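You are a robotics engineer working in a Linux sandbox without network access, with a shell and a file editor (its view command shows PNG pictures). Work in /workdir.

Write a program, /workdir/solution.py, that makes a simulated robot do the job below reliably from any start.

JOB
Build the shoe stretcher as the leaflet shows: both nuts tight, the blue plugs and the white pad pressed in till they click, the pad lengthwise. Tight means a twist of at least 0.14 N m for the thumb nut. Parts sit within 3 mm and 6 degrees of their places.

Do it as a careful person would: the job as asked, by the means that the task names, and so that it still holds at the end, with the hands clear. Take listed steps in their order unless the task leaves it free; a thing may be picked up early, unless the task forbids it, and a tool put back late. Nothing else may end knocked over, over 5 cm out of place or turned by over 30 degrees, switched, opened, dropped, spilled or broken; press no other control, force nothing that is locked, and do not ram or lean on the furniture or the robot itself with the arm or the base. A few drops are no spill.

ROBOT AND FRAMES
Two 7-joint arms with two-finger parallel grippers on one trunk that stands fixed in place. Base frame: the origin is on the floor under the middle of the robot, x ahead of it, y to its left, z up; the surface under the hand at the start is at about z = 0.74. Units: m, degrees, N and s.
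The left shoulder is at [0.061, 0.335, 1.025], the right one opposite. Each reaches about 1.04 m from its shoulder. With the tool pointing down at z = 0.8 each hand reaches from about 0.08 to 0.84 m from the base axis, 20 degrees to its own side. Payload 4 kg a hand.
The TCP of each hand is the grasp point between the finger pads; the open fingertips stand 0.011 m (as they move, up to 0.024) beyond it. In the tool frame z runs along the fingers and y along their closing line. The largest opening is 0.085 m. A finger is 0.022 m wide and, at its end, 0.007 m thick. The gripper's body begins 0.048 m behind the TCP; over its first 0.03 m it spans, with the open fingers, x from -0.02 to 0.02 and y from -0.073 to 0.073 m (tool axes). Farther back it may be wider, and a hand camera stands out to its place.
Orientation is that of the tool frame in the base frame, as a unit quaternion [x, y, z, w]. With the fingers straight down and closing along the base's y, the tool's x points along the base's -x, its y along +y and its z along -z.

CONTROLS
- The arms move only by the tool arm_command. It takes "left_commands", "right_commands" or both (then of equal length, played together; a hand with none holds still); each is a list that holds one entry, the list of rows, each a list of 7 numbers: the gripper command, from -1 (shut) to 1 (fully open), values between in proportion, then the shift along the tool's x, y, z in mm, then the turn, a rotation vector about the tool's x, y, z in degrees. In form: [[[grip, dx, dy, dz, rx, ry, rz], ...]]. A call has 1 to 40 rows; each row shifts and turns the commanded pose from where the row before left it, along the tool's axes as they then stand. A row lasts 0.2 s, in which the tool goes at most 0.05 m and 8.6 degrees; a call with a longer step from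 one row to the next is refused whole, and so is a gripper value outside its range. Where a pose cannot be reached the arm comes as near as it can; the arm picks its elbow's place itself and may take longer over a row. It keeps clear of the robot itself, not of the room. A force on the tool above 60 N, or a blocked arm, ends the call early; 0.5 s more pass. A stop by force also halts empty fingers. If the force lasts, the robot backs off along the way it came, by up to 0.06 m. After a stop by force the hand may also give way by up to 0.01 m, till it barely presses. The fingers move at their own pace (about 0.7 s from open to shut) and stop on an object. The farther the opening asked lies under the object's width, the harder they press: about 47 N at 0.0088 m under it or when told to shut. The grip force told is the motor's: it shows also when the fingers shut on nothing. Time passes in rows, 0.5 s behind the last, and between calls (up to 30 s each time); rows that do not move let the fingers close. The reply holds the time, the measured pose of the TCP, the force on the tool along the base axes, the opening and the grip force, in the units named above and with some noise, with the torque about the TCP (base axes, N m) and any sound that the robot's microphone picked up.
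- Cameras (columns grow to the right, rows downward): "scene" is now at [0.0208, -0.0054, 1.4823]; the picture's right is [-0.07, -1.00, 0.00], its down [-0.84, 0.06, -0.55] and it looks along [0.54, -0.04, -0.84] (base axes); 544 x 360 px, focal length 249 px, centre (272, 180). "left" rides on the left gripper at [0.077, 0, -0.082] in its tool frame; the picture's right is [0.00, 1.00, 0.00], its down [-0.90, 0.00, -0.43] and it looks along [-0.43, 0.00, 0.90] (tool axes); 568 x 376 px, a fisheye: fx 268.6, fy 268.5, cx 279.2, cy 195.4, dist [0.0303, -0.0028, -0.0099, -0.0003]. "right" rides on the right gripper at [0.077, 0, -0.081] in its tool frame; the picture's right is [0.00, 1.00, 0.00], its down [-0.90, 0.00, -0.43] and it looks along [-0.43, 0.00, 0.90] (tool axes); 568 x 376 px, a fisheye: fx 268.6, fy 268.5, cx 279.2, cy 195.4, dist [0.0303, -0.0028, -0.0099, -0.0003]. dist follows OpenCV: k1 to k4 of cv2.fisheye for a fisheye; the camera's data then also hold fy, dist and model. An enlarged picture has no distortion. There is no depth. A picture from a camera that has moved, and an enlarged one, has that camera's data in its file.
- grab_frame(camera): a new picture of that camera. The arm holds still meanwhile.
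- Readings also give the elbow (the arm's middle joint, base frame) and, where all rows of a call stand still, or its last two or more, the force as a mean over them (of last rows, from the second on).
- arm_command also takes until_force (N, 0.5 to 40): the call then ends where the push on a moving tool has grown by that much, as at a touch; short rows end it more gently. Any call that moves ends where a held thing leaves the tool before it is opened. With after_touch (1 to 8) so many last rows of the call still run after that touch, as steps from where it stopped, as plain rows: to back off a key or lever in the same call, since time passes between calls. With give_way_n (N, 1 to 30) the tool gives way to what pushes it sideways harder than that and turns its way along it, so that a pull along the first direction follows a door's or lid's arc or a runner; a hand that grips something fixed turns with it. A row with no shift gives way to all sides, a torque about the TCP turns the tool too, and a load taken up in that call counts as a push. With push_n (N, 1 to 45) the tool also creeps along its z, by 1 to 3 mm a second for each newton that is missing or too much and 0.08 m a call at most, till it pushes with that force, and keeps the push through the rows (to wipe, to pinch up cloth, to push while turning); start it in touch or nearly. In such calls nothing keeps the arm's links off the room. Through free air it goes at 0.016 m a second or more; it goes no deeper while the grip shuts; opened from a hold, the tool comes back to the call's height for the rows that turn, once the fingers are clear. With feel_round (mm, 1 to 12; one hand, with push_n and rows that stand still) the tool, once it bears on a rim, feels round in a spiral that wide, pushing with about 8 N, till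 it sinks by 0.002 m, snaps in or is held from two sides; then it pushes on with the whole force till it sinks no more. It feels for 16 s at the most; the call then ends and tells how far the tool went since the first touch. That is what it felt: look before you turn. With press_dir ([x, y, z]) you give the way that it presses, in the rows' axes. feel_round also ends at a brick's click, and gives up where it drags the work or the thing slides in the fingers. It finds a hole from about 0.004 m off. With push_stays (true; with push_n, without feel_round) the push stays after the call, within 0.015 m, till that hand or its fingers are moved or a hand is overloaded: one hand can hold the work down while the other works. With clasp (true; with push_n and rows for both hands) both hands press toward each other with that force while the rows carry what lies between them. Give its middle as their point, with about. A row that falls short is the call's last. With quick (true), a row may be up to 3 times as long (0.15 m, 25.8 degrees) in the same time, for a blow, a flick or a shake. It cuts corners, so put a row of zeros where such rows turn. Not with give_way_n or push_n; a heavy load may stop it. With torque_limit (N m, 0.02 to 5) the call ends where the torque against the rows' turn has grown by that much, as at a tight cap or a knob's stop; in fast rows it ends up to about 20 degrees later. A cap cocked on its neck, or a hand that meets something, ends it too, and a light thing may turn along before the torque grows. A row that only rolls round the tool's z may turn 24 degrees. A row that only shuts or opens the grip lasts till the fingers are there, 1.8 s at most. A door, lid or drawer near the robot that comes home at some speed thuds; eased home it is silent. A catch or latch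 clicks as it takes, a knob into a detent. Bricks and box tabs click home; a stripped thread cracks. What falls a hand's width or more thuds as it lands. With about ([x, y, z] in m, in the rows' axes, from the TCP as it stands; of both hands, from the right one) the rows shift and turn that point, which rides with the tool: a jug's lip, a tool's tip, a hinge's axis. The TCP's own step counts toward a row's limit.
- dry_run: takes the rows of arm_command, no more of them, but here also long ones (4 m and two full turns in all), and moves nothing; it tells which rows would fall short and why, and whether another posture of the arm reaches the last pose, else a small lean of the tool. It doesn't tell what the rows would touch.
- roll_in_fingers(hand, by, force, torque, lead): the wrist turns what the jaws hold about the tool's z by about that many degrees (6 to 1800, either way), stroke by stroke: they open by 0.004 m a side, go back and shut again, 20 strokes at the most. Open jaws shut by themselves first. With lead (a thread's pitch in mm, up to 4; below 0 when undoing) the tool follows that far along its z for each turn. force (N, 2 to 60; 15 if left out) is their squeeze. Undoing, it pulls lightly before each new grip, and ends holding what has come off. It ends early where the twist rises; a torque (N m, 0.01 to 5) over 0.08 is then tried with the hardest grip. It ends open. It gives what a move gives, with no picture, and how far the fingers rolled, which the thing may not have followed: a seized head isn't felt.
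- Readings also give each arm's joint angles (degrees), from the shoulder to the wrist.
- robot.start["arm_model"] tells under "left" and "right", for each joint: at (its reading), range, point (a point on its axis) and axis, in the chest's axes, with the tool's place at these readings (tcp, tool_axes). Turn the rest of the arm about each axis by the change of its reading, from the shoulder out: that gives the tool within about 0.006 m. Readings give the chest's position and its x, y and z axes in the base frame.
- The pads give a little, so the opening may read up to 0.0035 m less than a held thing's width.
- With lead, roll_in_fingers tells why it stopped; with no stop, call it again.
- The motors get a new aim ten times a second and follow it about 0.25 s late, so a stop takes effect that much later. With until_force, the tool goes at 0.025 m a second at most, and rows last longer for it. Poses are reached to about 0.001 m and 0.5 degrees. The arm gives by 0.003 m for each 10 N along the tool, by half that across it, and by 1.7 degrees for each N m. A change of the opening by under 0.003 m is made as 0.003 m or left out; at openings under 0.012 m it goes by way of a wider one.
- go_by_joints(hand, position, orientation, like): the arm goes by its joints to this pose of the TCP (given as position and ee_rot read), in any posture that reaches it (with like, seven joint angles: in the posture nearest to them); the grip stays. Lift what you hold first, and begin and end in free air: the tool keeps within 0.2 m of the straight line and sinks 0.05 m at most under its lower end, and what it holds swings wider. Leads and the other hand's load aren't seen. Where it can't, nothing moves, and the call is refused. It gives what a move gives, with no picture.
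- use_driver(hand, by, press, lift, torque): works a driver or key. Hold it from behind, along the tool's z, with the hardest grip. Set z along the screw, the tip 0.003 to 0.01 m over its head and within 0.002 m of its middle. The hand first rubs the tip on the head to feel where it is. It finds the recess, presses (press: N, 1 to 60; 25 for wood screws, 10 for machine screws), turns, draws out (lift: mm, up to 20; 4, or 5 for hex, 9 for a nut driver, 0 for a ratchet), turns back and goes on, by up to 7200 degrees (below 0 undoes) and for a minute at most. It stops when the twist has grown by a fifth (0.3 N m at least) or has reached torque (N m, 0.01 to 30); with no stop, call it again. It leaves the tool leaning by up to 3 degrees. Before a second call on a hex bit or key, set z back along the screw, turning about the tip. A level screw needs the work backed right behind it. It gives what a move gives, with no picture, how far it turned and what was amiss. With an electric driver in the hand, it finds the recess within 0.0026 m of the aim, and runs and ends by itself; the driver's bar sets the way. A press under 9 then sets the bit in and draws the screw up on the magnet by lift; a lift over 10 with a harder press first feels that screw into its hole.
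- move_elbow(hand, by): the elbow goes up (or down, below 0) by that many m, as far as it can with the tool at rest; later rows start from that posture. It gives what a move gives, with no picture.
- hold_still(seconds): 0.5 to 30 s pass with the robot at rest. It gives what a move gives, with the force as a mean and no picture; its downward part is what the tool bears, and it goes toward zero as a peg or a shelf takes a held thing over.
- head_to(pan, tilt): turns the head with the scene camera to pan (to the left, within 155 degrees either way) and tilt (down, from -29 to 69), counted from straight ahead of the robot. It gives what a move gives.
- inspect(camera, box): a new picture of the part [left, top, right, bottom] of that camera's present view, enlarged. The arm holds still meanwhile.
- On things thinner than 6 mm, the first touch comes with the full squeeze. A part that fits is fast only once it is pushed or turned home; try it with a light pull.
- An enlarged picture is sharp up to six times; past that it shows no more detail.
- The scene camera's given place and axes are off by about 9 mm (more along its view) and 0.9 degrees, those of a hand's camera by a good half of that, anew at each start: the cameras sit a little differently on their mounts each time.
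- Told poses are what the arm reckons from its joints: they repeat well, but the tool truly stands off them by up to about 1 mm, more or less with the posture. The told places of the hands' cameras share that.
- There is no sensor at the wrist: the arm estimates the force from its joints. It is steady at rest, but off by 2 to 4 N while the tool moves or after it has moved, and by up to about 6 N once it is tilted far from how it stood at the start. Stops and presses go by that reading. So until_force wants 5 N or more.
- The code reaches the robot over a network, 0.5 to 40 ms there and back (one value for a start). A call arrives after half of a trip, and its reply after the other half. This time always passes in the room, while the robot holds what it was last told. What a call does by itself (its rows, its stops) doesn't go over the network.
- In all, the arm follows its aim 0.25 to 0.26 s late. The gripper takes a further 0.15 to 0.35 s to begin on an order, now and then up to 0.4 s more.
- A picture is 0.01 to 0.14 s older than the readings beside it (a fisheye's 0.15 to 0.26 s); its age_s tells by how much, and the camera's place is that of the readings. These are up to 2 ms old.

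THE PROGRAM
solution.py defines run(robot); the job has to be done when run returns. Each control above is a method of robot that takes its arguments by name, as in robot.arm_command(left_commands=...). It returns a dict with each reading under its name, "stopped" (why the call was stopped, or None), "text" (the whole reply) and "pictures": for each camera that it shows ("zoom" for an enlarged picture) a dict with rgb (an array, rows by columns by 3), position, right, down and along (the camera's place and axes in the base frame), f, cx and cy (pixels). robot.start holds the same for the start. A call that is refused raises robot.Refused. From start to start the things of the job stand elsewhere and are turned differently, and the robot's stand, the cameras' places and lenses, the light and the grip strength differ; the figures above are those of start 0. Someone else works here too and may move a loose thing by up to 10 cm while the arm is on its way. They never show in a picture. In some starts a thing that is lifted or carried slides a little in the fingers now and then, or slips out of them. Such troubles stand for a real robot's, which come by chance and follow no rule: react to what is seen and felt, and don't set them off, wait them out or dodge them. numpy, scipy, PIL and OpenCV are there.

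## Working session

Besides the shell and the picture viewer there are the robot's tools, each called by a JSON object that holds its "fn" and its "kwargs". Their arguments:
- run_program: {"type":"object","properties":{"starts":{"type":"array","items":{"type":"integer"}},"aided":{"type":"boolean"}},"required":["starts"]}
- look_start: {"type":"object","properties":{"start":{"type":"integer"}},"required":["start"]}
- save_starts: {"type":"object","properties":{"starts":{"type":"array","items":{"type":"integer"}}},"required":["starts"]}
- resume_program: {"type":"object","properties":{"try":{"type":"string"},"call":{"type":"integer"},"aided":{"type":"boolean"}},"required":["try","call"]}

Start 0 reads:
clock: 0.0
left_position: [0.4456, 0.1132, 1.0761]
left_ee_rot: [0.0, 1.0, 0.0, 0.0]
left_force: [0.0, 0.0, 0.0]
left_torque: [0.0, 0.0, 0.0]
left_width: 0.0853
left_grip_force: 0.1
left_joint angles: [13.9, 19.7, -22.4, 78.5, 7.4, 83.3, 144.1]
left_elbow: [0.197, 0.302, 1.4219]
right_position: [0.5526, -0.3642, 0.99]
right_ee_rot: [0.0, 1.0, 0.0, 0.0]
right_force: [0.0, 0.0, 0.0]
right_torque: [0.0, 0.0, 0.0]
right_width: 0.0853
right_grip_force: 0.0
right_joint angles: [26.3, 33.8, 52.0, 81.9, -26.7, 77.2, -153.2]
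right_elbow: [0.2769, -0.2311, 1.3719]
chest position: [0.0, 0.0001, 1.0247]
chest axes: [[1.0, -0.0002, 0.0], [0.0002, 1.0, 0.0], [0.0, 0.0, 1.0]]
head pan, tilt: [-4.0, 57.0]
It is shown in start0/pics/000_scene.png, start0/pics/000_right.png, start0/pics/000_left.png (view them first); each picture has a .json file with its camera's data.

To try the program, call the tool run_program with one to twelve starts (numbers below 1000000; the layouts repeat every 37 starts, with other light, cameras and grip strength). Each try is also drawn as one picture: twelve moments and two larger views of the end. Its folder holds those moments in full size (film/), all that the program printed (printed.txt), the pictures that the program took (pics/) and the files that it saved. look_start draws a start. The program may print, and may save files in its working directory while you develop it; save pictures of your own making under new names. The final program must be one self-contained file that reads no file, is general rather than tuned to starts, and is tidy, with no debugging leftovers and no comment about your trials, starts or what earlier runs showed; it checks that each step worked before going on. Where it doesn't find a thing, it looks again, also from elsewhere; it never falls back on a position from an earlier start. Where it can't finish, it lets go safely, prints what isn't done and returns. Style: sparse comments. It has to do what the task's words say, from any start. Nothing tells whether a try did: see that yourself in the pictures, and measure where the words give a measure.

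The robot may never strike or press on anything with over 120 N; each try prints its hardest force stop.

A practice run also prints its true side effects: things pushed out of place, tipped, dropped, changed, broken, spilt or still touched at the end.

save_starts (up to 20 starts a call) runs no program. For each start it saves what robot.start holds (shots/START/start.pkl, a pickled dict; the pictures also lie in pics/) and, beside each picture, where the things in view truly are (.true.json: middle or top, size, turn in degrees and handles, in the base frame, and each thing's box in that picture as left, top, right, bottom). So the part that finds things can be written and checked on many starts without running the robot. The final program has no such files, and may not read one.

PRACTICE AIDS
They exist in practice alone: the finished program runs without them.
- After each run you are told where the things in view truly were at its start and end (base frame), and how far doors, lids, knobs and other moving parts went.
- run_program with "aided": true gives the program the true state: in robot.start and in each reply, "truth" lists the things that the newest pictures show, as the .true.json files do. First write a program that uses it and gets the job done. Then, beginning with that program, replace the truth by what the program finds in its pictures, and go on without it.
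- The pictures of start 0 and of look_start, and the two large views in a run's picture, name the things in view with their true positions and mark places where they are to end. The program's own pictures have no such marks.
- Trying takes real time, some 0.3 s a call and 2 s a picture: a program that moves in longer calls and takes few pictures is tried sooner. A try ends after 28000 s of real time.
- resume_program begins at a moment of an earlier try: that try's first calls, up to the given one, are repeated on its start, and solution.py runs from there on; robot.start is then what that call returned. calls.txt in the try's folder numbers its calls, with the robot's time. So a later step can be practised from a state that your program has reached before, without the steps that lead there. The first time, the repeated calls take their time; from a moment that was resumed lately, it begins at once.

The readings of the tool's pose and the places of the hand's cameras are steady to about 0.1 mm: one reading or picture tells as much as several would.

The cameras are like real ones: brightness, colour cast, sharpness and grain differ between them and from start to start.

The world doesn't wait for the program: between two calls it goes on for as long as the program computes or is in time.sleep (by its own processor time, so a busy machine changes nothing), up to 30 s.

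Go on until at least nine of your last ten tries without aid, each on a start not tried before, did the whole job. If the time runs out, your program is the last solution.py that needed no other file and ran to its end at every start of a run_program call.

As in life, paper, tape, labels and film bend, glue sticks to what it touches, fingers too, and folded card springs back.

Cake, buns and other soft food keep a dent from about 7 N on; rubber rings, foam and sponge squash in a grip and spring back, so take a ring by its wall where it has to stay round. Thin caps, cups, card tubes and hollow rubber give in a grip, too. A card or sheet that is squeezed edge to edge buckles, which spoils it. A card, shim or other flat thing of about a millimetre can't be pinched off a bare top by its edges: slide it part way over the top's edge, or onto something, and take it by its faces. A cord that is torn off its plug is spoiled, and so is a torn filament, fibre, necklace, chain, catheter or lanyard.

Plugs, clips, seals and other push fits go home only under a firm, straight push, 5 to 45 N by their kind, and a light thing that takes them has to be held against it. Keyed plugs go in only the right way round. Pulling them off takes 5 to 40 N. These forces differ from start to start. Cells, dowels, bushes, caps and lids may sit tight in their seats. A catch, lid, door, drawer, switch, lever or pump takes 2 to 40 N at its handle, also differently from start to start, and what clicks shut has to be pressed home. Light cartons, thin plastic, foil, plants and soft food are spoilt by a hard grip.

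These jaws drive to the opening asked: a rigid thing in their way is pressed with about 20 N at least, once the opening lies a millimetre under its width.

```bash
cd /workdir; ls -laR . | head -50; cat start0/pics/*.json; nproc; free -g; python3 -c "import cv2, scipy, numpy; print(cv2.__version__, scipy.__version__, numpy.__version__)"
```

```text
.:
total 16
drwxr-xr-x  4 agent agent 4096 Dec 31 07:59 .
drwxr-xr-x 22 root  root  4096 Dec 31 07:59 ..
drwxr-xr-x  2 agent agent 4096 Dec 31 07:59 pics
drwxr-xr-x  3 agent agent 4096 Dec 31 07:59 start0

./pics:
total 8
drwxr-xr-x 2 agent agent 4096 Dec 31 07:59 .
drwxr-xr-x 4 agent agent 4096 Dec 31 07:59 ..

./start0:
total 12
drwxr-xr-x 3 agent agent 4096 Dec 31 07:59 .
drwxr-xr-x 4 agent agent 4096 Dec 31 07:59 ..
drwxr-xr-x 2 agent agent 4096 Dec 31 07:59 pics

./start0/pics:
total 888
drwxr-xr-x 2 agent agent   4096 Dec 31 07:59 .
drwxr-xr-x 3 agent agent   4096 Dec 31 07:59 ..
-rw-r--r-- 1 agent agent    270 Jan  1  1970 000_left.json
-rw-r--r-- 1 agent agent 304016 Jan  1  1970 000_left.png
-rw-r--r-- 1 agent agent    268 Jan  1  1970 000_right.json
-rw-r--r-- 1 agent agent 282596 Jan  1  1970 000_right.png
-rw-r--r-- 1 agent agent    199 Jan  1  1970 000_scene.json
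-rw-r--r-- 1 agent agent 296620 Jan  1  1970 000_scene.png
{"position": [0.3684, 0.1126, 1.1578], "right": [0.0011, 1.0, 0.0004], "down": [0.9028, -0.0012, 0.43], "along": [0.43, -0.0002, -0.9028], "f": 268.6, "cx": 279.2, "cy": 195.4, "fy": 268.5, "dist": [0.0303, -0.0028, -0.0099, -0.0003], "model": "fisheye", "age_s": 0.244}{"position": [0.4757, -0.3635, 1.0715], "right": [0.0006, 1.0, 0.001], "down": [0.9028, -0.001, 0.43], "along": [0.43, 0.0007, -0.9029], "f": 268.6, "cx": 279.2, "cy": 195.4, "fy": 268.5, "dist": [0.0303, -0.0028, -0.0099, -0.0003], "model": "fisheye", "age_s": 0.214}{"position": [0.0208, -0.0054, 1.4823], "right": [-0.0704, -0.9975, 0.0], "down": [-0.8362, 0.059, -0.5452], "along": [0.5439, -0.0384, -0.8383], "f": 248.8, "cx": 272.0, "cy": 180.0, "age_s": 0.109}2
               total        used        free      shared  buff/cache   available
Mem:               3           0           3           0           0           3
Swap:              0           0           0
4.12.0 1.16.1 2.3.5
```

View /workdir/start0/pics/000_scene.png

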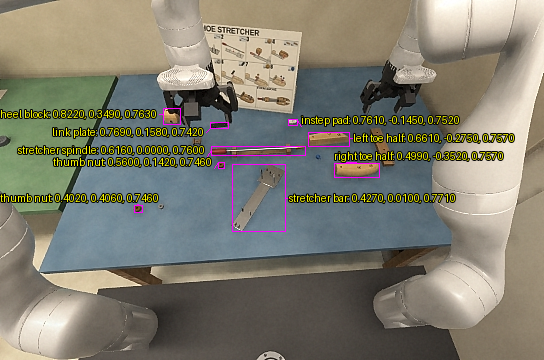

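View /workdir/start0/pics/000_right.png

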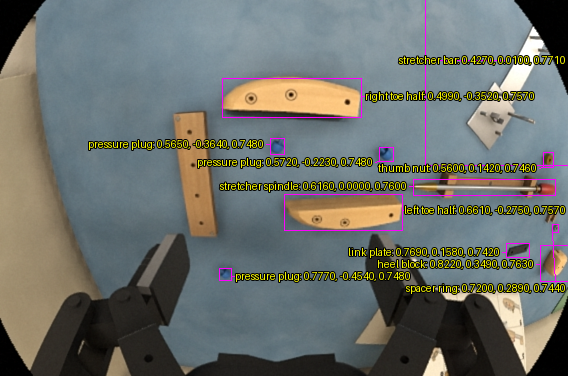

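View /workdir/start0/pics/000_left.png

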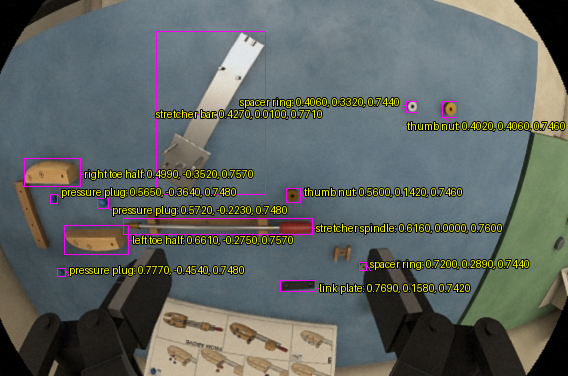

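{"fn": "save_starts", "kwargs": {"starts": [0,1,2,3,4,5,6,7,8,9,10,11,12,13,14,15,16,17,18,19]}}

```text
shots/0: start.pkl, pics/000_scene.true.json, pics/000_right.true.json, pics/000_left.true.json
shots/1: start.pkl, pics/000_scene.true.json, pics/000_right.true.json, pics/000_left.true.json
shots/2: start.pkl, pics/000_scene.true.json, pics/000_right.true.json, pics/000_left.true.json
shots/3: start.pkl, pics/000_scene.true.json, pics/000_right.true.json, pics/000_left.true.json
shots/4: start.pkl, pics/000_scene.true.json, pics/000_right.true.json, pics/000_left.true.json
shots/5: start.pkl, pics/000_scene.true.json, pics/000_right.true.json, pics/000_left.true.json
shots/6: start.pkl, pics/000_scene.true.json, pics/000_right.true.json, pics/000_left.true.json
shots/7: start.pkl, pics/000_scene.true.json, pics/000_right.true.json, pics/000_left.true.json
shots/8: start.pkl, pics/000_scene.true.json, pics/000_right.true.json, pics/000_left.true.json
shots/9: start.pkl, pics/000_scene.true.json, pics/000_right.true.json, pics/000_left.true.json
shots/10: start.pkl, pics/000_scene.true.json, pics/000_right.true.json, pics/000_left.true.json
shots/11: start.pkl, pics/000_scene.true.json, pics/000_right.true.json, pics/000_left.true.json
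shots/12: start.pkl, pics/000_scene.true.json, pics/000_right.true.json, pics/000_left.true.json
shots/13: start.pkl, pics/000_scene.true.json, pics/000_right.true.json, pics/000_left.true.json
shots/14: start.pkl, pics/000_scene.true.json, pics/000_right.true.json, pics/000_left.true.json
shots/15: start.pkl, pics/000_scene.true.json, pics/000_right.true.json, pics/000_left.true.json
shots/16: start.pkl, pics/000_scene.true.json, pics/000_right.true.json, pics/000_left.true.json
shots/17: start.pkl, pics/000_scene.true.json, pics/000_right.true.json, pics/000_left.true.json
shots/18: start.pkl, pics/000_scene.true.json, pics/000_right.true.json, pics/000_left.true.json
shots/19: start.pkl, pics/000_scene.true.json, pics/000_right.true.json, pics/000_left.true.json
```

{"fn": "look_start", "kwargs": {"start": 1}}

```text
clock: 0.0
left_position: [0.5134, 0.1774, 1.0106]
left_ee_rot: [0.0, 1.0, 0.001, 0.0]
left_force: [0.0, 0.0, 0.0]
left_torque: [0.0, 0.0, 0.0]
left_width: 0.085
left_grip_force: 0.1
left_joint angles: [-7.5, 31.0, -43.4, 80.2, 21.4, 77.2, 143.4]
left_elbow: [0.27, 0.365, 1.3881]
right_position: [0.4958, -0.2223, 1.0491]
right_ee_rot: [0.001, 1.0, 0.0, 0.0]
right_force: [0.0, 0.0, 0.0]
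right_torque: [0.0, 0.0, 0.0]
right_width: 0.085
right_grip_force: 0.0
right_joint angles: [-23.3, 31.9, -63.3, 80.5, 28.3, 84.6, 141.0]
right_elbow: [0.2562, -0.424, 1.385]
chest position: [0.0002, 0.0, 1.0247]
chest axes: [[1.0, -0.0002, 0.0], [0.0002, 1.0, 0.0], [0.0, 0.0, 1.0]]
head pan, tilt: [10.9, 54.4]
pictures: runs/002_start1/pics/000_scene.png, runs/002_start1/pics/000_right.png, runs/002_start1/pics/000_left.png
```

```bash
cd /workdir; for c in scene right left; do echo $c; python3 -c "
import json
d=json.load(open('shots/0/pics/000_$c.true.json'))
for t in (d if isinstance(d,list) else d.items()): print(t)
"; done; python3 -c "
import pickle
d=pickle.load(open('shots/0/start.pkl','rb'))
for k,v in d.items():
    if k=='pictures':
        for c,p in v.items(): print(c,{a:(b if a!='rgb' else b.shape) for a,b in p.items()})
    else: print(k,v)
"
```

```text
scene
('time_s', 0.0)
('things', [{'name': 'stretcher bar', 'centre': [0.427, 0.01, 0.771], 'size': [0.27, 0.068, 0.062], 'yaw': -33.0, 'tilt': 0, 'foot_top_z': [0.74, 0.802], 'box': [232, 164, 285, 231]}, {'name': 'stretcher spindle', 'centre': [0.616, 0.0, 0.76], 'size': [0.351, 0.022, 0.022], 'yaw': -90.0, 'tilt': 11, 'foot_top_z': [0.747, 0.773], 'box': [211, 146, 305, 155]}, {'name': 'left toe half', 'centre': [0.661, -0.275, 0.757], 'size': [0.16, 0.039, 0.034], 'yaw': -86.0, 'tilt': 0, 'foot_top_z': [0.74, 0.774], 'box': [308, 132, 349, 146]}, {'name': 'right toe half', 'centre': [0.499, -0.352, 0.757], 'size': [0.16, 0.039, 0.034], 'yaw': -93.0, 'tilt': 0, 'foot_top_z': [0.74, 0.774], 'box': [334, 163, 379, 177]}, {'name': 'heel block', 'centre': [0.822, 0.349, 0.763], 'size': [0.058, 0.056, 0.046], 'yaw': 174.0, 'tilt': 0, 'foot_top_z': [0.74, 0.786], 'box': [163, 108, 180, 124]}, {'name': 'link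 plate', 'centre': [0.769, 0.158, 0.742], 'size': [0.022, 0.07, 0.005], 'yaw': 4.0, 'tilt': 0, 'foot_top_z': [0.74, 0.745], 'box': [210, 122, 228, 128]}, {'name': 'spacer ring', 'centre': [0.72, 0.289, 0.744], 'size': [0.016, 0.016, 0.008], 'yaw': -63.0, 'tilt': 0, 'foot_top_z': [0.74, 0.748]}, {'name': 'spacer ring', 'centre': [0.406, 0.332, 0.744], 'size': [0.016, 0.016, 0.008], 'yaw': -111.0, 'tilt': 0, 'foot_top_z': [0.74, 0.748]}, {'name': 'thumb nut', 'centre': [0.402, 0.406, 0.746], 'size': [0.022, 0.022, 0.012], 'yaw': 115.0, 'tilt': 0, 'foot_top_z': [0.74, 0.752], 'box': [134, 205, 142, 212]}, {'name': 'thumb nut', 'centre': [0.56, 0.142, 0.746], 'size': [0.022, 0.022, 0.012], 'yaw': 176.0, 'tilt': 0, 'foot_top_z': [0.74, 0.752], 'box': [218, 162, 224, 168]}, {'name': 'pressure plug', 'centre': [0.777, -0.454, 0.748], 'size': [0.016, 0.016, 0.022], 'yaw': -48.0, 'tilt': 90, 'foot_top_z': [0.738, 0.757]}, {'name': 'pressure plug', 'centre': [0.572, -0.223, 0.748], 'size': [0.016, 0.016, 0.022], 'yaw': -42.0, 'tilt': 90, 'foot_top_z': [0.738, 0.757]}, {'name': 'pressure plug', 'centre': [0.565, -0.364, 0.748], 'size': [0.016, 0.016, 0.022], 'yaw': -120.0, 'tilt': 90, 'foot_top_z': [0.738, 0.757]}, {'name': 'instep pad', 'centre': [0.761, -0.145, 0.752], 'size': [0.034, 0.019, 0.024], 'yaw': -87.0, 'tilt': 180, 'foot_top_z': [0.74, 0.763], 'box': [288, 119, 297, 125]}])
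right
('time_s', 0.0)
('things', [{'name': 'stretcher bar', 'centre': [0.427, 0.01, 0.771], 'size': [0.27, 0.068, 0.062], 'yaw': -33.0, 'tilt': 0, 'foot_top_z': [0.74, 0.802], 'box': [425, -39, 585, 165]}, {'name': 'stretcher spindle', 'centre': [0.616, 0.0, 0.76], 'size': [0.351, 0.022, 0.022], 'yaw': -90.0, 'tilt': 11, 'foot_top_z': [0.747, 0.773], 'box': [413, 179, 555, 195]}, {'name': 'left toe half', 'centre': [0.661, -0.275, 0.757], 'size': [0.16, 0.039, 0.034], 'yaw': -86.0, 'tilt': 0, 'foot_top_z': [0.74, 0.774], 'box': [284, 194, 402, 230]}, {'name': 'right toe half', 'centre': [0.499, -0.352, 0.757], 'size': [0.16, 0.039, 0.034], 'yaw': -93.0, 'tilt': 0, 'foot_top_z': [0.74, 0.774], 'box': [222, 78, 361, 117]}, {'name': 'heel block', 'centre': [0.822, 0.349, 0.763], 'size': [0.058, 0.056, 0.046], 'yaw': 174.0, 'tilt': 0, 'foot_top_z': [0.74, 0.786], 'box': [540, 245, 569, 281]}, {'name': 'link plate', 'centre': [0.769, 0.158, 0.742], 'size': [0.022, 0.07, 0.005], 'yaw': 4.0, 'tilt': 0, 'foot_top_z': [0.74, 0.745], 'box': [506, 243, 529, 257]}, {'name': 'spacer ring', 'centre': [0.72, 0.289, 0.744], 'size': [0.016, 0.016, 0.008], 'yaw': -63.0, 'tilt': 0, 'foot_top_z': [0.74, 0.748], 'box': [552, 224, 558, 232]}, {'name': 'spacer ring', 'centre': [0.406, 0.332, 0.744], 'size': [0.016, 0.016, 0.008], 'yaw': -111.0, 'tilt': 0, 'foot_top_z': [0.74, 0.748]}, {'name': 'thumb nut', 'centre': [0.402, 0.406, 0.746], 'size': [0.022, 0.022, 0.012], 'yaw': 115.0, 'tilt': 0, 'foot_top_z': [0.74, 0.752]}, {'name': 'thumb nut', 'centre': [0.56, 0.142, 0.746], 'size': [0.022, 0.022, 0.012], 'yaw': 176.0, 'tilt': 0, 'foot_top_z': [0.74, 0.752], 'box': [543, 152, 553, 167]}, {'name': 'pressure plug', 'centre': [0.777, -0.454, 0.748], 'size': [0.016, 0.016, 0.022], 'yaw': -48.0, 'tilt':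 90, 'foot_top_z': [0.738, 0.757], 'box': [219, 268, 231, 280]}, {'name': 'pressure plug', 'centre': [0.572, -0.223, 0.748], 'size': [0.016, 0.016, 0.022], 'yaw': -42.0, 'tilt': 90, 'foot_top_z': [0.738, 0.757], 'box': [379, 147, 393, 161]}, {'name': 'pressure plug', 'centre': [0.565, -0.364, 0.748], 'size': [0.016, 0.016, 0.022], 'yaw': -120.0, 'tilt': 90, 'foot_top_z': [0.738, 0.757], 'box': [270, 138, 284, 154]}, {'name': 'instep pad', 'centre': [0.761, -0.145, 0.752], 'size': [0.034, 0.019, 0.024], 'yaw': -87.0, 'tilt': 180, 'foot_top_z': [0.74, 0.763]}])
left
('time_s', 0.0)
('things', [{'name': 'stretcher bar', 'centre': [0.427, 0.01, 0.771], 'size': [0.27, 0.068, 0.062], 'yaw': -33.0, 'tilt': 0, 'foot_top_z': [0.74, 0.802], 'box': [156, 31, 265, 194]}, {'name': 'stretcher spindle', 'centre': [0.616, 0.0, 0.76], 'size': [0.351, 0.022, 0.022], 'yaw': -90.0, 'tilt': 11, 'foot_top_z': [0.747, 0.773], 'box': [123, 218, 312, 234]}, {'name': 'left toe half', 'centre': [0.661, -0.275, 0.757], 'size': [0.16, 0.039, 0.034], 'yaw': -86.0, 'tilt': 0, 'foot_top_z': [0.74, 0.774], 'box': [64, 225, 128, 254]}, {'name': 'right toe half', 'centre': [0.499, -0.352, 0.757], 'size': [0.16, 0.039, 0.034], 'yaw': -93.0, 'tilt': 0, 'foot_top_z': [0.74, 0.774], 'box': [24, 158, 80, 186]}, {'name': 'heel block', 'centre': [0.822, 0.349, 0.763], 'size': [0.058, 0.056, 0.046], 'yaw': 174.0, 'tilt': 0, 'foot_top_z': [0.74, 0.786]}, {'name': 'link plate', 'centre': [0.769, 0.158, 0.742], 'size': [0.022, 0.07, 0.005], 'yaw': 4.0, 'tilt': 0, 'foot_top_z': [0.74, 0.745], 'box': [280, 280, 315, 291]}, {'name': 'spacer ring', 'centre': [0.72, 0.289, 0.744], 'size': [0.016, 0.016, 0.008], 'yaw': -63.0, 'tilt': 0, 'foot_top_z': [0.74, 0.748], 'box': [359, 262, 366, 270]}, {'name': 'spacer ring', 'centre':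 [0.406, 0.332, 0.744], 'size': [0.016, 0.016, 0.008], 'yaw': -111.0, 'tilt': 0, 'foot_top_z': [0.74, 0.748], 'box': [406, 101, 417, 112]}, {'name': 'thumb nut', 'centre': [0.402, 0.406, 0.746], 'size': [0.022, 0.022, 0.012], 'yaw': 115.0, 'tilt': 0, 'foot_top_z': [0.74, 0.752], 'box': [442, 101, 457, 117]}, {'name': 'thumb nut', 'centre': [0.56, 0.142, 0.746], 'size': [0.022, 0.022, 0.012], 'yaw': 176.0, 'tilt': 0, 'foot_top_z': [0.74, 0.752], 'box': [286, 188, 300, 202]}, {'name': 'pressure plug', 'centre': [0.777, -0.454, 0.748], 'size': [0.016, 0.016, 0.022], 'yaw': -48.0, 'tilt': 90, 'foot_top_z': [0.738, 0.757], 'box': [57, 268, 65, 276]}, {'name': 'pressure plug', 'centre': [0.572, -0.223, 0.748], 'size': [0.016, 0.016, 0.022], 'yaw': -42.0, 'tilt': 90, 'foot_top_z': [0.738, 0.757], 'box': [97, 198, 108, 208]}, {'name': 'pressure plug', 'centre': [0.565, -0.364, 0.748], 'size': [0.016, 0.016, 0.022], 'yaw': -120.0, 'tilt': 90, 'foot_top_z': [0.738, 0.757], 'box': [50, 194, 57, 203]}, {'name': 'instep pad', 'centre': [0.761, -0.145, 0.752], 'size': [0.034, 0.019, 0.024], 'yaw': -87.0, 'tilt': 180, 'foot_top_z': [0.74, 0.763]}])
stopped None
text clock: 0.0
left_position: [0.4456, 0.1132, 1.0761]
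left_ee_rot: [0.0, 1.0, 0.0, 0.0]
left_force: [0.0, 0.0, 0.0]
left_torque: [0.0, 0.0, 0.0]
left_width: 0.0853
left_grip_force: 0.1
left_joint angles: [13.9, 19.7, -22.4, 78.5, 7.4, 83.3, 144.1]
left_elbow: [0.197, 0.302, 1.4219]
right_position: [0.5526, -0.3642, 0.99]
right_ee_rot: [0.0, 1.0, 0.0, 0.0]
right_force: [0.0, 0.0, 0.0]
right_torque: [0.0, 0.0, 0.0]
right_width: 0.0853
right_grip_force: 0.0
right_joint angles: [26.3, 33.8, 52.0, 81.9, -26.7, 77.2, -153.2]
right_elbow: [0.2769, -0.2311, 1.3719]
chest position: [0.0, 0.0001, 1.0247]
chest axes: [[1.0, -0.0002, 0.0], [0.0002, 1.0, 0.0], [0.0, 0.0, 1.0]]
head pan, tilt: [-4.0, 57.0]
clock 0.0
left_position [0.4456, 0.1132, 1.0761]
left_ee_rot [0.0, 1.0, 0.0, 0.0]
left_force [0.0, 0.0, 0.0]
left_torque [0.0, 0.0, 0.0]
left_width 0.0853
left_grip_force 0.1
left_joint angles [13.9, 19.7, -22.4, 78.5, 7.4, 83.3, 144.1]
left_elbow [0.197, 0.302, 1.4219]
right_position [0.5526, -0.3642, 0.99]
right_ee_rot [0.0, 1.0, 0.0, 0.0]
right_force [0.0, 0.0, 0.0]
right_torque [0.0, 0.0, 0.0]
right_width 0.0853
right_grip_force 0.0
right_joint angles [26.3, 33.8, 52.0, 81.9, -26.7, 77.2, -153.2]
right_elbow [0.2769, -0.2311, 1.3719]
chest position [0.0, 0.0001, 1.0247]
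chest axes [[1.0, -0.0002, 0.0], [0.0002, 1.0, 0.0], [0.0, 0.0, 1.0]]
head pan, tilt [-4.0, 57.0]
scene {'position': array([ 0.0208, -0.0054,  1.4823]), 'right': array([-0.0704, -0.9975,  0.    ]), 'down': array([-0.8362,  0.059 , -0.5452]), 'along': array([ 0.5439, -0.0384, -0.8383]), 'f': 248.8, 'cx': 272.0, 'cy': 180.0, 'age_s': 0.109, 'rgb': (360, 544, 3)}
right {'position': array([ 0.4757, -0.3635,  1.0715]), 'right': array([6.e-04, 1.e+00, 1.e-03]), 'down': array([ 0.9028, -0.001 ,  0.43  ]), 'along': array([ 4.300e-01,  7.000e-04, -9.029e-01]), 'f': 268.6, 'cx': 279.2, 'cy': 195.4, 'fy': 268.5, 'dist': array([ 0.0303, -0.0028, -0.0099, -0.0003]), 'model': 'fisheye', 'age_s': 0.214, 'rgb': (376, 568, 3)}
left {'position': array([0.3684, 0.1126, 1.1578]), 'right': array([1.1e-03, 1.0e+00, 4.0e-04]), 'down': array([ 0.9028, -0.0012,  0.43  ]), 'along': array([ 4.300e-01, -2.000e-04, -9.028e-01]), 'f': 268.6, 'cx': 279.2, 'cy': 195.4, 'fy': 268.5, 'dist': array([ 0.0303, -0.0028, -0.0099, -0.0003]), 'model': 'fisheye', 'age_s': 0.244, 'rgb': (376, 568, 3)}
arm_model {'left': {'at': [13.91, 19.66, -22.35, 78.51, 7.4, 83.26, 144.07], 'range': [[-175.0, 175.0], [-126.0, 126.0], [-175.0, 175.0], [2.0, 145.0], [-175.0, 175.0], [-117.0, 117.0], [-175.0, 175.0]], 'point': [[0.06, 0.33, -0.1284], [0.0613, 0.3352, 0.0], [0.1315, 0.3244, 0.1981], [0.1966, 0.3022, 0.397], [0.3605, 0.1755, 0.3734], [0.4456, 0.1136, 0.361], [0.4455, 0.1134, 0.1935]], 'axis': [[0.0, 0.0, -1.0], [0.2404, 0.9707, 0.0], [0.3266, -0.0809, 0.9417], [0.57, 0.8116, -0.128], [0.8039, -0.583, -0.1173], [0.5871, 0.8095, -0.0001], [0.0, -0.0001, -1.0]], 'slides': [False, False, False, False, False, False, False], 'tcp': [0.4455, 0.1134, 0.0515], 'tool_axes': [[-1.0, 0.0004, 0.0], [0.0004, 1.0, -0.0001], [0.0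, -0.0001, -1.0]]}, 'right': {'at': [26.34, 33.78, 52.04, 81.89, -26.73, 77.21, -153.18], 'range': [[-175.0, 175.0], [-126.0, 126.0], [-175.0, 175.0], [2.0, 145.0], [-175.0, 175.0], [-117.0, 117.0], [-175.0, 175.0]], 'point': [[0.06, -0.33, -0.1284], [0.0624, -0.3348, 0.0], [0.1701, -0.2886, 0.1749], [0.2769, -0.2314, 0.3469], [0.4603, -0.3177, 0.298], [0.5525, -0.3642, 0.2746], [0.5526, -0.364, 0.1071]], 'axis': [[0.0, 0.0, 1.0], [-0.4436, 0.8962, 0.0], [-0.4983, -0.2467, -0.8312], [0.3144, 0.842, -0.4384], [-0.8702, 0.4401, 0.2213], [0.4514, 0.8923, 0.0002], [-0.0001, -0.0002, 1.0]], 'slides': [False, False, False, False, False, False, False], 'tcp': [0.5527, -0.364, -0.0349], 'tool_axes': [[-1.0, 0.0002, -0.0001], [0.0002, 1.0, 0.0002], [0.0001, 0.0002, -1.0]]}}
```

View /workdir/runs/002_start1/pics/000_scene.png

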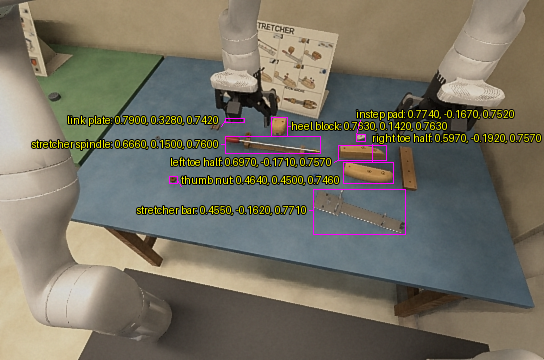

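```bash
cd /workdir; cat > solution.py <<'EOF'
import numpy as np, pickle
from PIL import Image
from scipy.spatial.transform import Rotation as Rot

def run(robot):
    st = {'r': robot.start}
    def pose(h):
        r = st['r']
        return np.array(r[h+'_position']), Rot.from_quat(r[h+'_ee_rot']).as_matrix()
    def rows(h, p, R, n=None):
        p0, R0 = pose(h)
        rv = Rot.from_matrix(R0.T @ R).as_rotvec()
        n = n or int(max(np.linalg.norm(p-p0)/0.045, np.degrees(np.linalg.norm(rv))/8, 0))+1
        out = []
        for i in range(n):
            Ri = R0 @ Rot.from_rotvec(rv*i/n).as_matrix()
            out.append([1.0]+list(Ri.T@(p-p0)/n*1000)+list(np.degrees(rv)/n))
        return out
    def move(h, p, R):
        st['r'] = robot.arm_command(**{h+'_commands': [rows(h, np.array(p), R)]})
        print(st['r']['text'], list(st['r']['pictures']))
    D = np.diag([-1.,1,-1])
    move('left', [0.4,0.5,1.05], D)
    move('right', [0.4,-0.55,1.05], D)
    r = robot.grab_frame(camera='scene')
    print(r['text'])
    r = robot.inspect(camera='scene', box=[190,15,310,120])
    print(r['text'], {k:(v if k!='rgb' else v.shape) for k,v in r['pictures']['zoom'].items()})
    r = robot.head_to(pan=0, tilt=35)
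    print(r['text'])
    r = robot.grab_frame(camera='scene')
    for b in ([222,140,322,230],[222,140,282,185],[262,140,322,185],[222,175,282,220],[262,175,322,220]):
        r = robot.inspect(camera='scene', box=b)
        print(r['text'], {k:(v if k!='rgb' else v.shape) for k,v in r['pictures']['zoom'].items()})
EOF
```

```text
(no output)
```

{"fn": "run_program", "kwargs": {"starts": [0]}}

```text
start 0: the program ran to its end; ended at 7 s after 11 calls; force stops 0; side effects: none; picture: runs/003_start0/film.png
truly, at the start (base frame, m): stretcher bar middle [0.427, 0.01, 0.771], turned -33.0 degrees; stretcher spindle middle [0.616, 0.0, 0.76], turned -90.0 degrees; left toe half middle [0.661, -0.275, 0.757], turned -86.0 degrees; right toe half middle [0.499, -0.352, 0.757], turned -93.0 degrees; heel block middle [0.822, 0.349, 0.763], turned 174.0 degrees; link plate middle [0.769, 0.158, 0.742], turned 4.0 degrees; spacer ring middle [0.72, 0.289, 0.744], turned -63.0 degrees; spacer ring middle [0.406, 0.332, 0.744], turned -111.0 degrees; thumb nut middle [0.402, 0.406, 0.746], turned 115.0 degrees; thumb nut middle [0.56, 0.142, 0.746], turned 176.0 degrees; pressure plug middle [0.777, -0.454, 0.748], turned -48.0 degrees; pressure plug middle [0.572, -0.223, 0.748], turned -42.0 degrees; pressure plug middle [0.565, -0.364, 0.748], turned -120.0 degrees; instep pad middle [0.761, -0.145, 0.752], turned -87.0 degrees
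truly, at the end (base frame, m): stretcher bar middle [0.427, 0.01, 0.771], turned -33.0 degrees; stretcher spindle middle [0.616, 0.0, 0.76], turned -90.0 degrees; left toe half middle [0.661, -0.275, 0.757], turned -86.0 degrees; right toe half middle [0.499, -0.352, 0.757], turned -93.0 degrees; heel block middle [0.822, 0.349, 0.763], turned 174.0 degrees; link plate middle [0.769, 0.158, 0.742], turned 4.0 degrees; spacer ring middle [0.72, 0.289, 0.744], turned -63.0 degrees; spacer ring middle [0.406, 0.332, 0.744], turned -111.0 degrees; thumb nut middle [0.402, 0.406, 0.746], turned 115.0 degrees; thumb nut middle [0.56, 0.142, 0.746], turned 176.0 degrees; pressure plug middle [0.777, -0.454, 0.748], turned -48.0 degrees; pressure plug middle [0.572, -0.223, 0.748], turned -42.0 degrees; pressure plug middle [0.565, -0.364, 0.748], turned -120.0 degrees; instep pad middle [0.761, -0.145, 0.752], turned -87.0 degrees
62,  0.0589, -0.5452]), 'along': array([ 0.5439, -0.0383, -0.8383]), 'f': 853.2, 'cx': 347.4, 'cy': 565.7, 'age_s': 0.103, 'rgb': (360, 544, 3)}
clock: 6.9
left_position: [0.4002, 0.4988, 1.0503]
left_ee_rot: [0.001, 1.0, 0.0, 0.0]
left_force: [0.5, -0.4, 2.1]
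left_torque: [0.02, -0.03, 0.08]
left_width: 0.0853
left_grip_force: 0.0
left_joint angles: [-78.7, 29.7, -81.0, 92.6, 29.5, 83.3, 175.2]
left_elbow: [0.0889, 0.531, 1.3931]
right_position: [0.4001, -0.5498, 1.0501]
right_ee_rot: [0.0, 1.0, 0.0, 0.0]
right_force: [-0.4, 1.0, 0.5]
right_torque: [-0.1, 0.04, 0.04]
right_width: 0.0853
right_grip_force: 0.1
right_joint angles: [9.4, 18.8, 58.4, 91.3, -16.3, 79.0, -129.2]
right_elbow: [0.2002, -0.3151, 1.4209]
chest position: [0.0, 0.0001, 1.0247]
chest axes: [[1.0, 0.0, 0.0], [0.0, 1.0, 0.0], [0.0, 0.0, 1.0]]
head pan, tilt: [-0.1, 35.0]
4.00 times; it has an f, cx and cy of its own {'position': array([ 4.2500e-02, -1.0000e-04,  1.5163e+00]), 'right': array([-0.001, -1.   ,  0.   ]), 'down': array([-5.739e-01,  6.000e-04, -8.189e-01]), 'along': array([ 0.8189, -0.0009, -0.5739]), 'f': 995.4, 'cx': 272.0, 'cy': 160.0, 'age_s': 0.103, 'rgb': (360, 544, 3)}
8.00 times; it has an f, cx and cy of its own {'position': array([ 4.2500e-02, -1.0000e-04,  1.5163e+00]), 'right': array([-0.001, -1.   ,  0.   ]), 'down': array([-5.738e-01,  6.000e-04, -8.190e-01]), 'along': array([ 8.190e-01, -8.000e-04, -5.738e-01]), 'f': 1990.7, 'cx': 432.0, 'cy': 320.0, 'age_s': 0.09, 'rgb': (360, 544, 3)}
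8.00 times; it has an f, cx and cy of its own {'position': array([ 4.2500e-02, -1.0000e-04,  1.5163e+00]), 'right': array([-0.001, -1.   ,  0.   ]), 'down': array([-5.738e-01,  6.000e-04, -8.190e-01]), 'along': array([ 8.190e-01, -8.000e-04, -5.738e-01]), 'f': 1990.7, 'cx': 112.0, 'cy': 320.0, 'age_s': 0.1, 'rgb': (360, 544, 3)}
8.00 times; it has an f, cx and cy of its own {'position': array([ 4.2500e-02, -1.0000e-04,  1.5163e+00]), 'right': array([-0.001, -1.   ,  0.   ]), 'down': array([-5.738e-01,  6.000e-04, -8.190e-01]), 'along': array([ 8.190e-01, -8.000e-04, -5.738e-01]), 'f': 1990.7, 'cx': 432.0, 'cy': 40.0, 'age_s': 0.1, 'rgb': (360, 544, 3)}
8.00 times; it has an f, cx and cy of its own {'position': array([ 4.2500e-02, -1.0000e-04,  1.5163e+00]), 'right': array([-0.001, -1.   ,  0.   ]), 'down': array([-5.738e-01,  6.000e-04, -8.190e-01]), 'along': array([ 8.190e-01, -8.000e-04, -5.738e-01]), 'f': 1990.7, 'cx': 112.0, 'cy': 40.0, 'age_s': 0.086, 'rgb': (360, 544, 3)}
```

```bash
cd /workdir; ls -R runs/003_start0; cat runs/003_start0/calls.txt | cut -c1-200; head -50 runs/003_start0/printed.txt
```

```text
runs/003_start0:
calls.txt
film
film.png
pics
printed.txt
solution.py

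runs/003_start0/film:
00_0s.png
01_0s.png
02_6s.png
03_6s.png
04_6s.png
05_6s.png
06_6s.png
07_7s.png
08_7s.png
09_7s.png
10_7s.png
11_7s.png

runs/003_start0/pics:
000_left.json
000_left.png
000_right.json
000_right.png
000_scene.json
000_scene.png
004_scene.json
004_scene.png
005_zoom.json
005_zoom.png
007_scene.json
007_scene.png
008_zoom.json
008_zoom.png
009_zoom.json
009_zoom.png
010_zoom.json
010_zoom.png
011_zoom.json
011_zoom.png
012_zoom.json
012_zoom.png
1 3.9 s arm_command
2 5.6 s arm_command
3 5.6 s grab_frame
4 5.6 s inspect
5 6.9 s head_to
6 6.9 s grab_frame
7 6.9 s inspect
8 6.9 s inspect
9 6.9 s inspect
10 6.9 s inspect
11 7.0 s inspect
clock: 3.9
left_position: [0.4, 0.4992, 1.0504]
left_ee_rot: [0.0, 1.0, 0.0, 0.0]
left_force: [0.8, -0.1, 1.3]
left_torque: [0.0, 0.05, 0.1]
left_width: 0.0853
left_grip_force: 0.0
left_joint angles: [-78.7, 29.7, -81.0, 92.6, 29.5, 83.3, 175.2]
left_elbow: [0.0889, 0.531, 1.3931]
right_position: [0.5526, -0.3641, 0.99]
right_ee_rot: [0.0, 1.0, 0.0, 0.0]
right_force: [0.1, 0.0, -0.3]
right_torque: [0.06, -0.01, 0.1]
right_width: 0.0853
right_grip_force: 0.0
right_joint angles: [26.3, 33.8, 52.0, 81.9, -26.7, 77.2, -153.2]
right_elbow: [0.2769, -0.2311, 1.3719]
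left joints allow a turn about the tool's z of: [30.0, -360.0]
chest position: [0.0, 0.0001, 1.0247]
chest axes: [[1.0, 0.0, 0.0], [0.0, 1.0, 0.0], [0.0, 0.0, 1.0]]
head pan, tilt: [-4.0, 57.0] []
clock: 5.6
left_position: [0.4002, 0.499, 1.0503]
left_ee_rot: [0.0, 1.0, 0.0, 0.0]
left_force: [0.6, -0.3, 2.1]
left_torque: [0.01, -0.02, 0.08]
left_width: 0.0853
left_grip_force: 0.1
left_joint angles: [-78.7, 29.7, -81.0, 92.6, 29.5, 83.3, 175.2]
left_elbow: [0.0889, 0.531, 1.3931]
right_position: [0.3992, -0.55, 1.0495]
right_ee_rot: [0.0, 1.0, 0.002, 0.002]
right_force: [0.1, 0.6, -0.7]
right_torque: [-0.03, 0.09, 0.0]
right_width: 0.0853
right_grip_force: 0.2
right_joint angles: [9.3, 18.6, 58.4, 91.6, -16.4, 78.8, -129.0]
right_elbow: [0.1989, -0.316, 1.4221]
right joints allow a turn about the tool's z of: [90.0, -320.0]
chest position: [0.0, 0.0001, 1.0247]
chest axes: [[1.0, 0.0, 0.0], [0.0, 1.0, 0.0], [0.0, 0.0, 1.0]]
head pan, tilt: [-4.0, 57.0] []
taken
3.43 times; it has an f, cx and cy of its own {'position': array([ 0.0208, -0.0054,  1.4823]), 'right': array([-0.0702, -0.9975,  0.    ]), 'down': array([-0.8362,  0.0589, -0.5452]), 'along': array([ 0.5439, -0.0383, -0.8383]), 'f': 853.2, 'cx': 347.4, 'cy': 565.7, 'age_s': 0.103, 'rgb': (360, 544, 3)}
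clock: 6.9
left_position: [0.4002, 0.4988, 1.0503]
left_ee_rot: [0.001, 1.0, 0.0, 0.0]
left_force: [0.5, -0.4, 2.1]
left_torque: [0.02, -0.03, 0.08]
left_width: 0.0853
```

View /workdir/runs/003_start0/film.png

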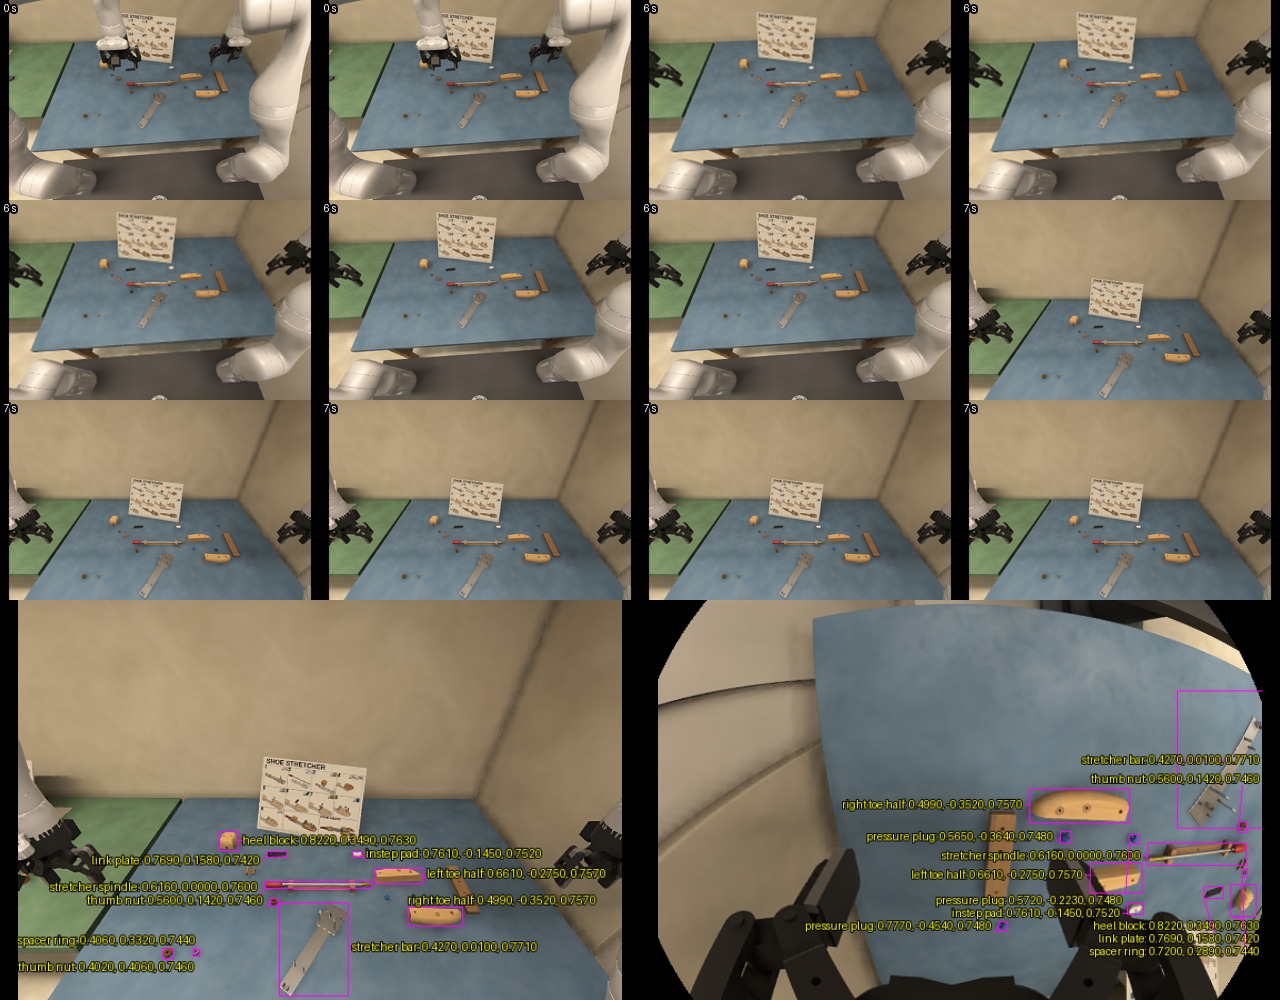

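```bash
cd /workdir; mkdir -p v; cat > mont.py <<'EOF'
import sys
from PIL import Image, ImageDraw
def mont(files,out,cols=2,scale=1.0):
    ims=[Image.open(f).convert('RGB') for f in files]
    ims=[i.resize((int(i.width*scale),int(i.height*scale)),Image.LANCZOS) for i in ims]
    w=max(i.width for i in ims);h=max(i.height for i in ims)
    rows=(len(ims)+cols-1)//cols
    M=Image.new('RGB',(w*cols,h*rows))
    for k,i in enumerate(ims):
        ImageDraw.Draw(i).text((3,3),files[k].split('/')[-1],fill=(255,255,0))
        M.paste(i,((k%cols)*w,(k//cols)*h))
    M.save(out)
if __name__=='__main__':
    mont(sys.argv[4:],sys.argv[1],int(sys.argv[2]),float(sys.argv[3]))
EOF
python3 mont.py v/a.png 2 1.5 runs/003_start0/pics/0{05,08,09,10,11,12}_zoom.png
```

```text
(no output)
```

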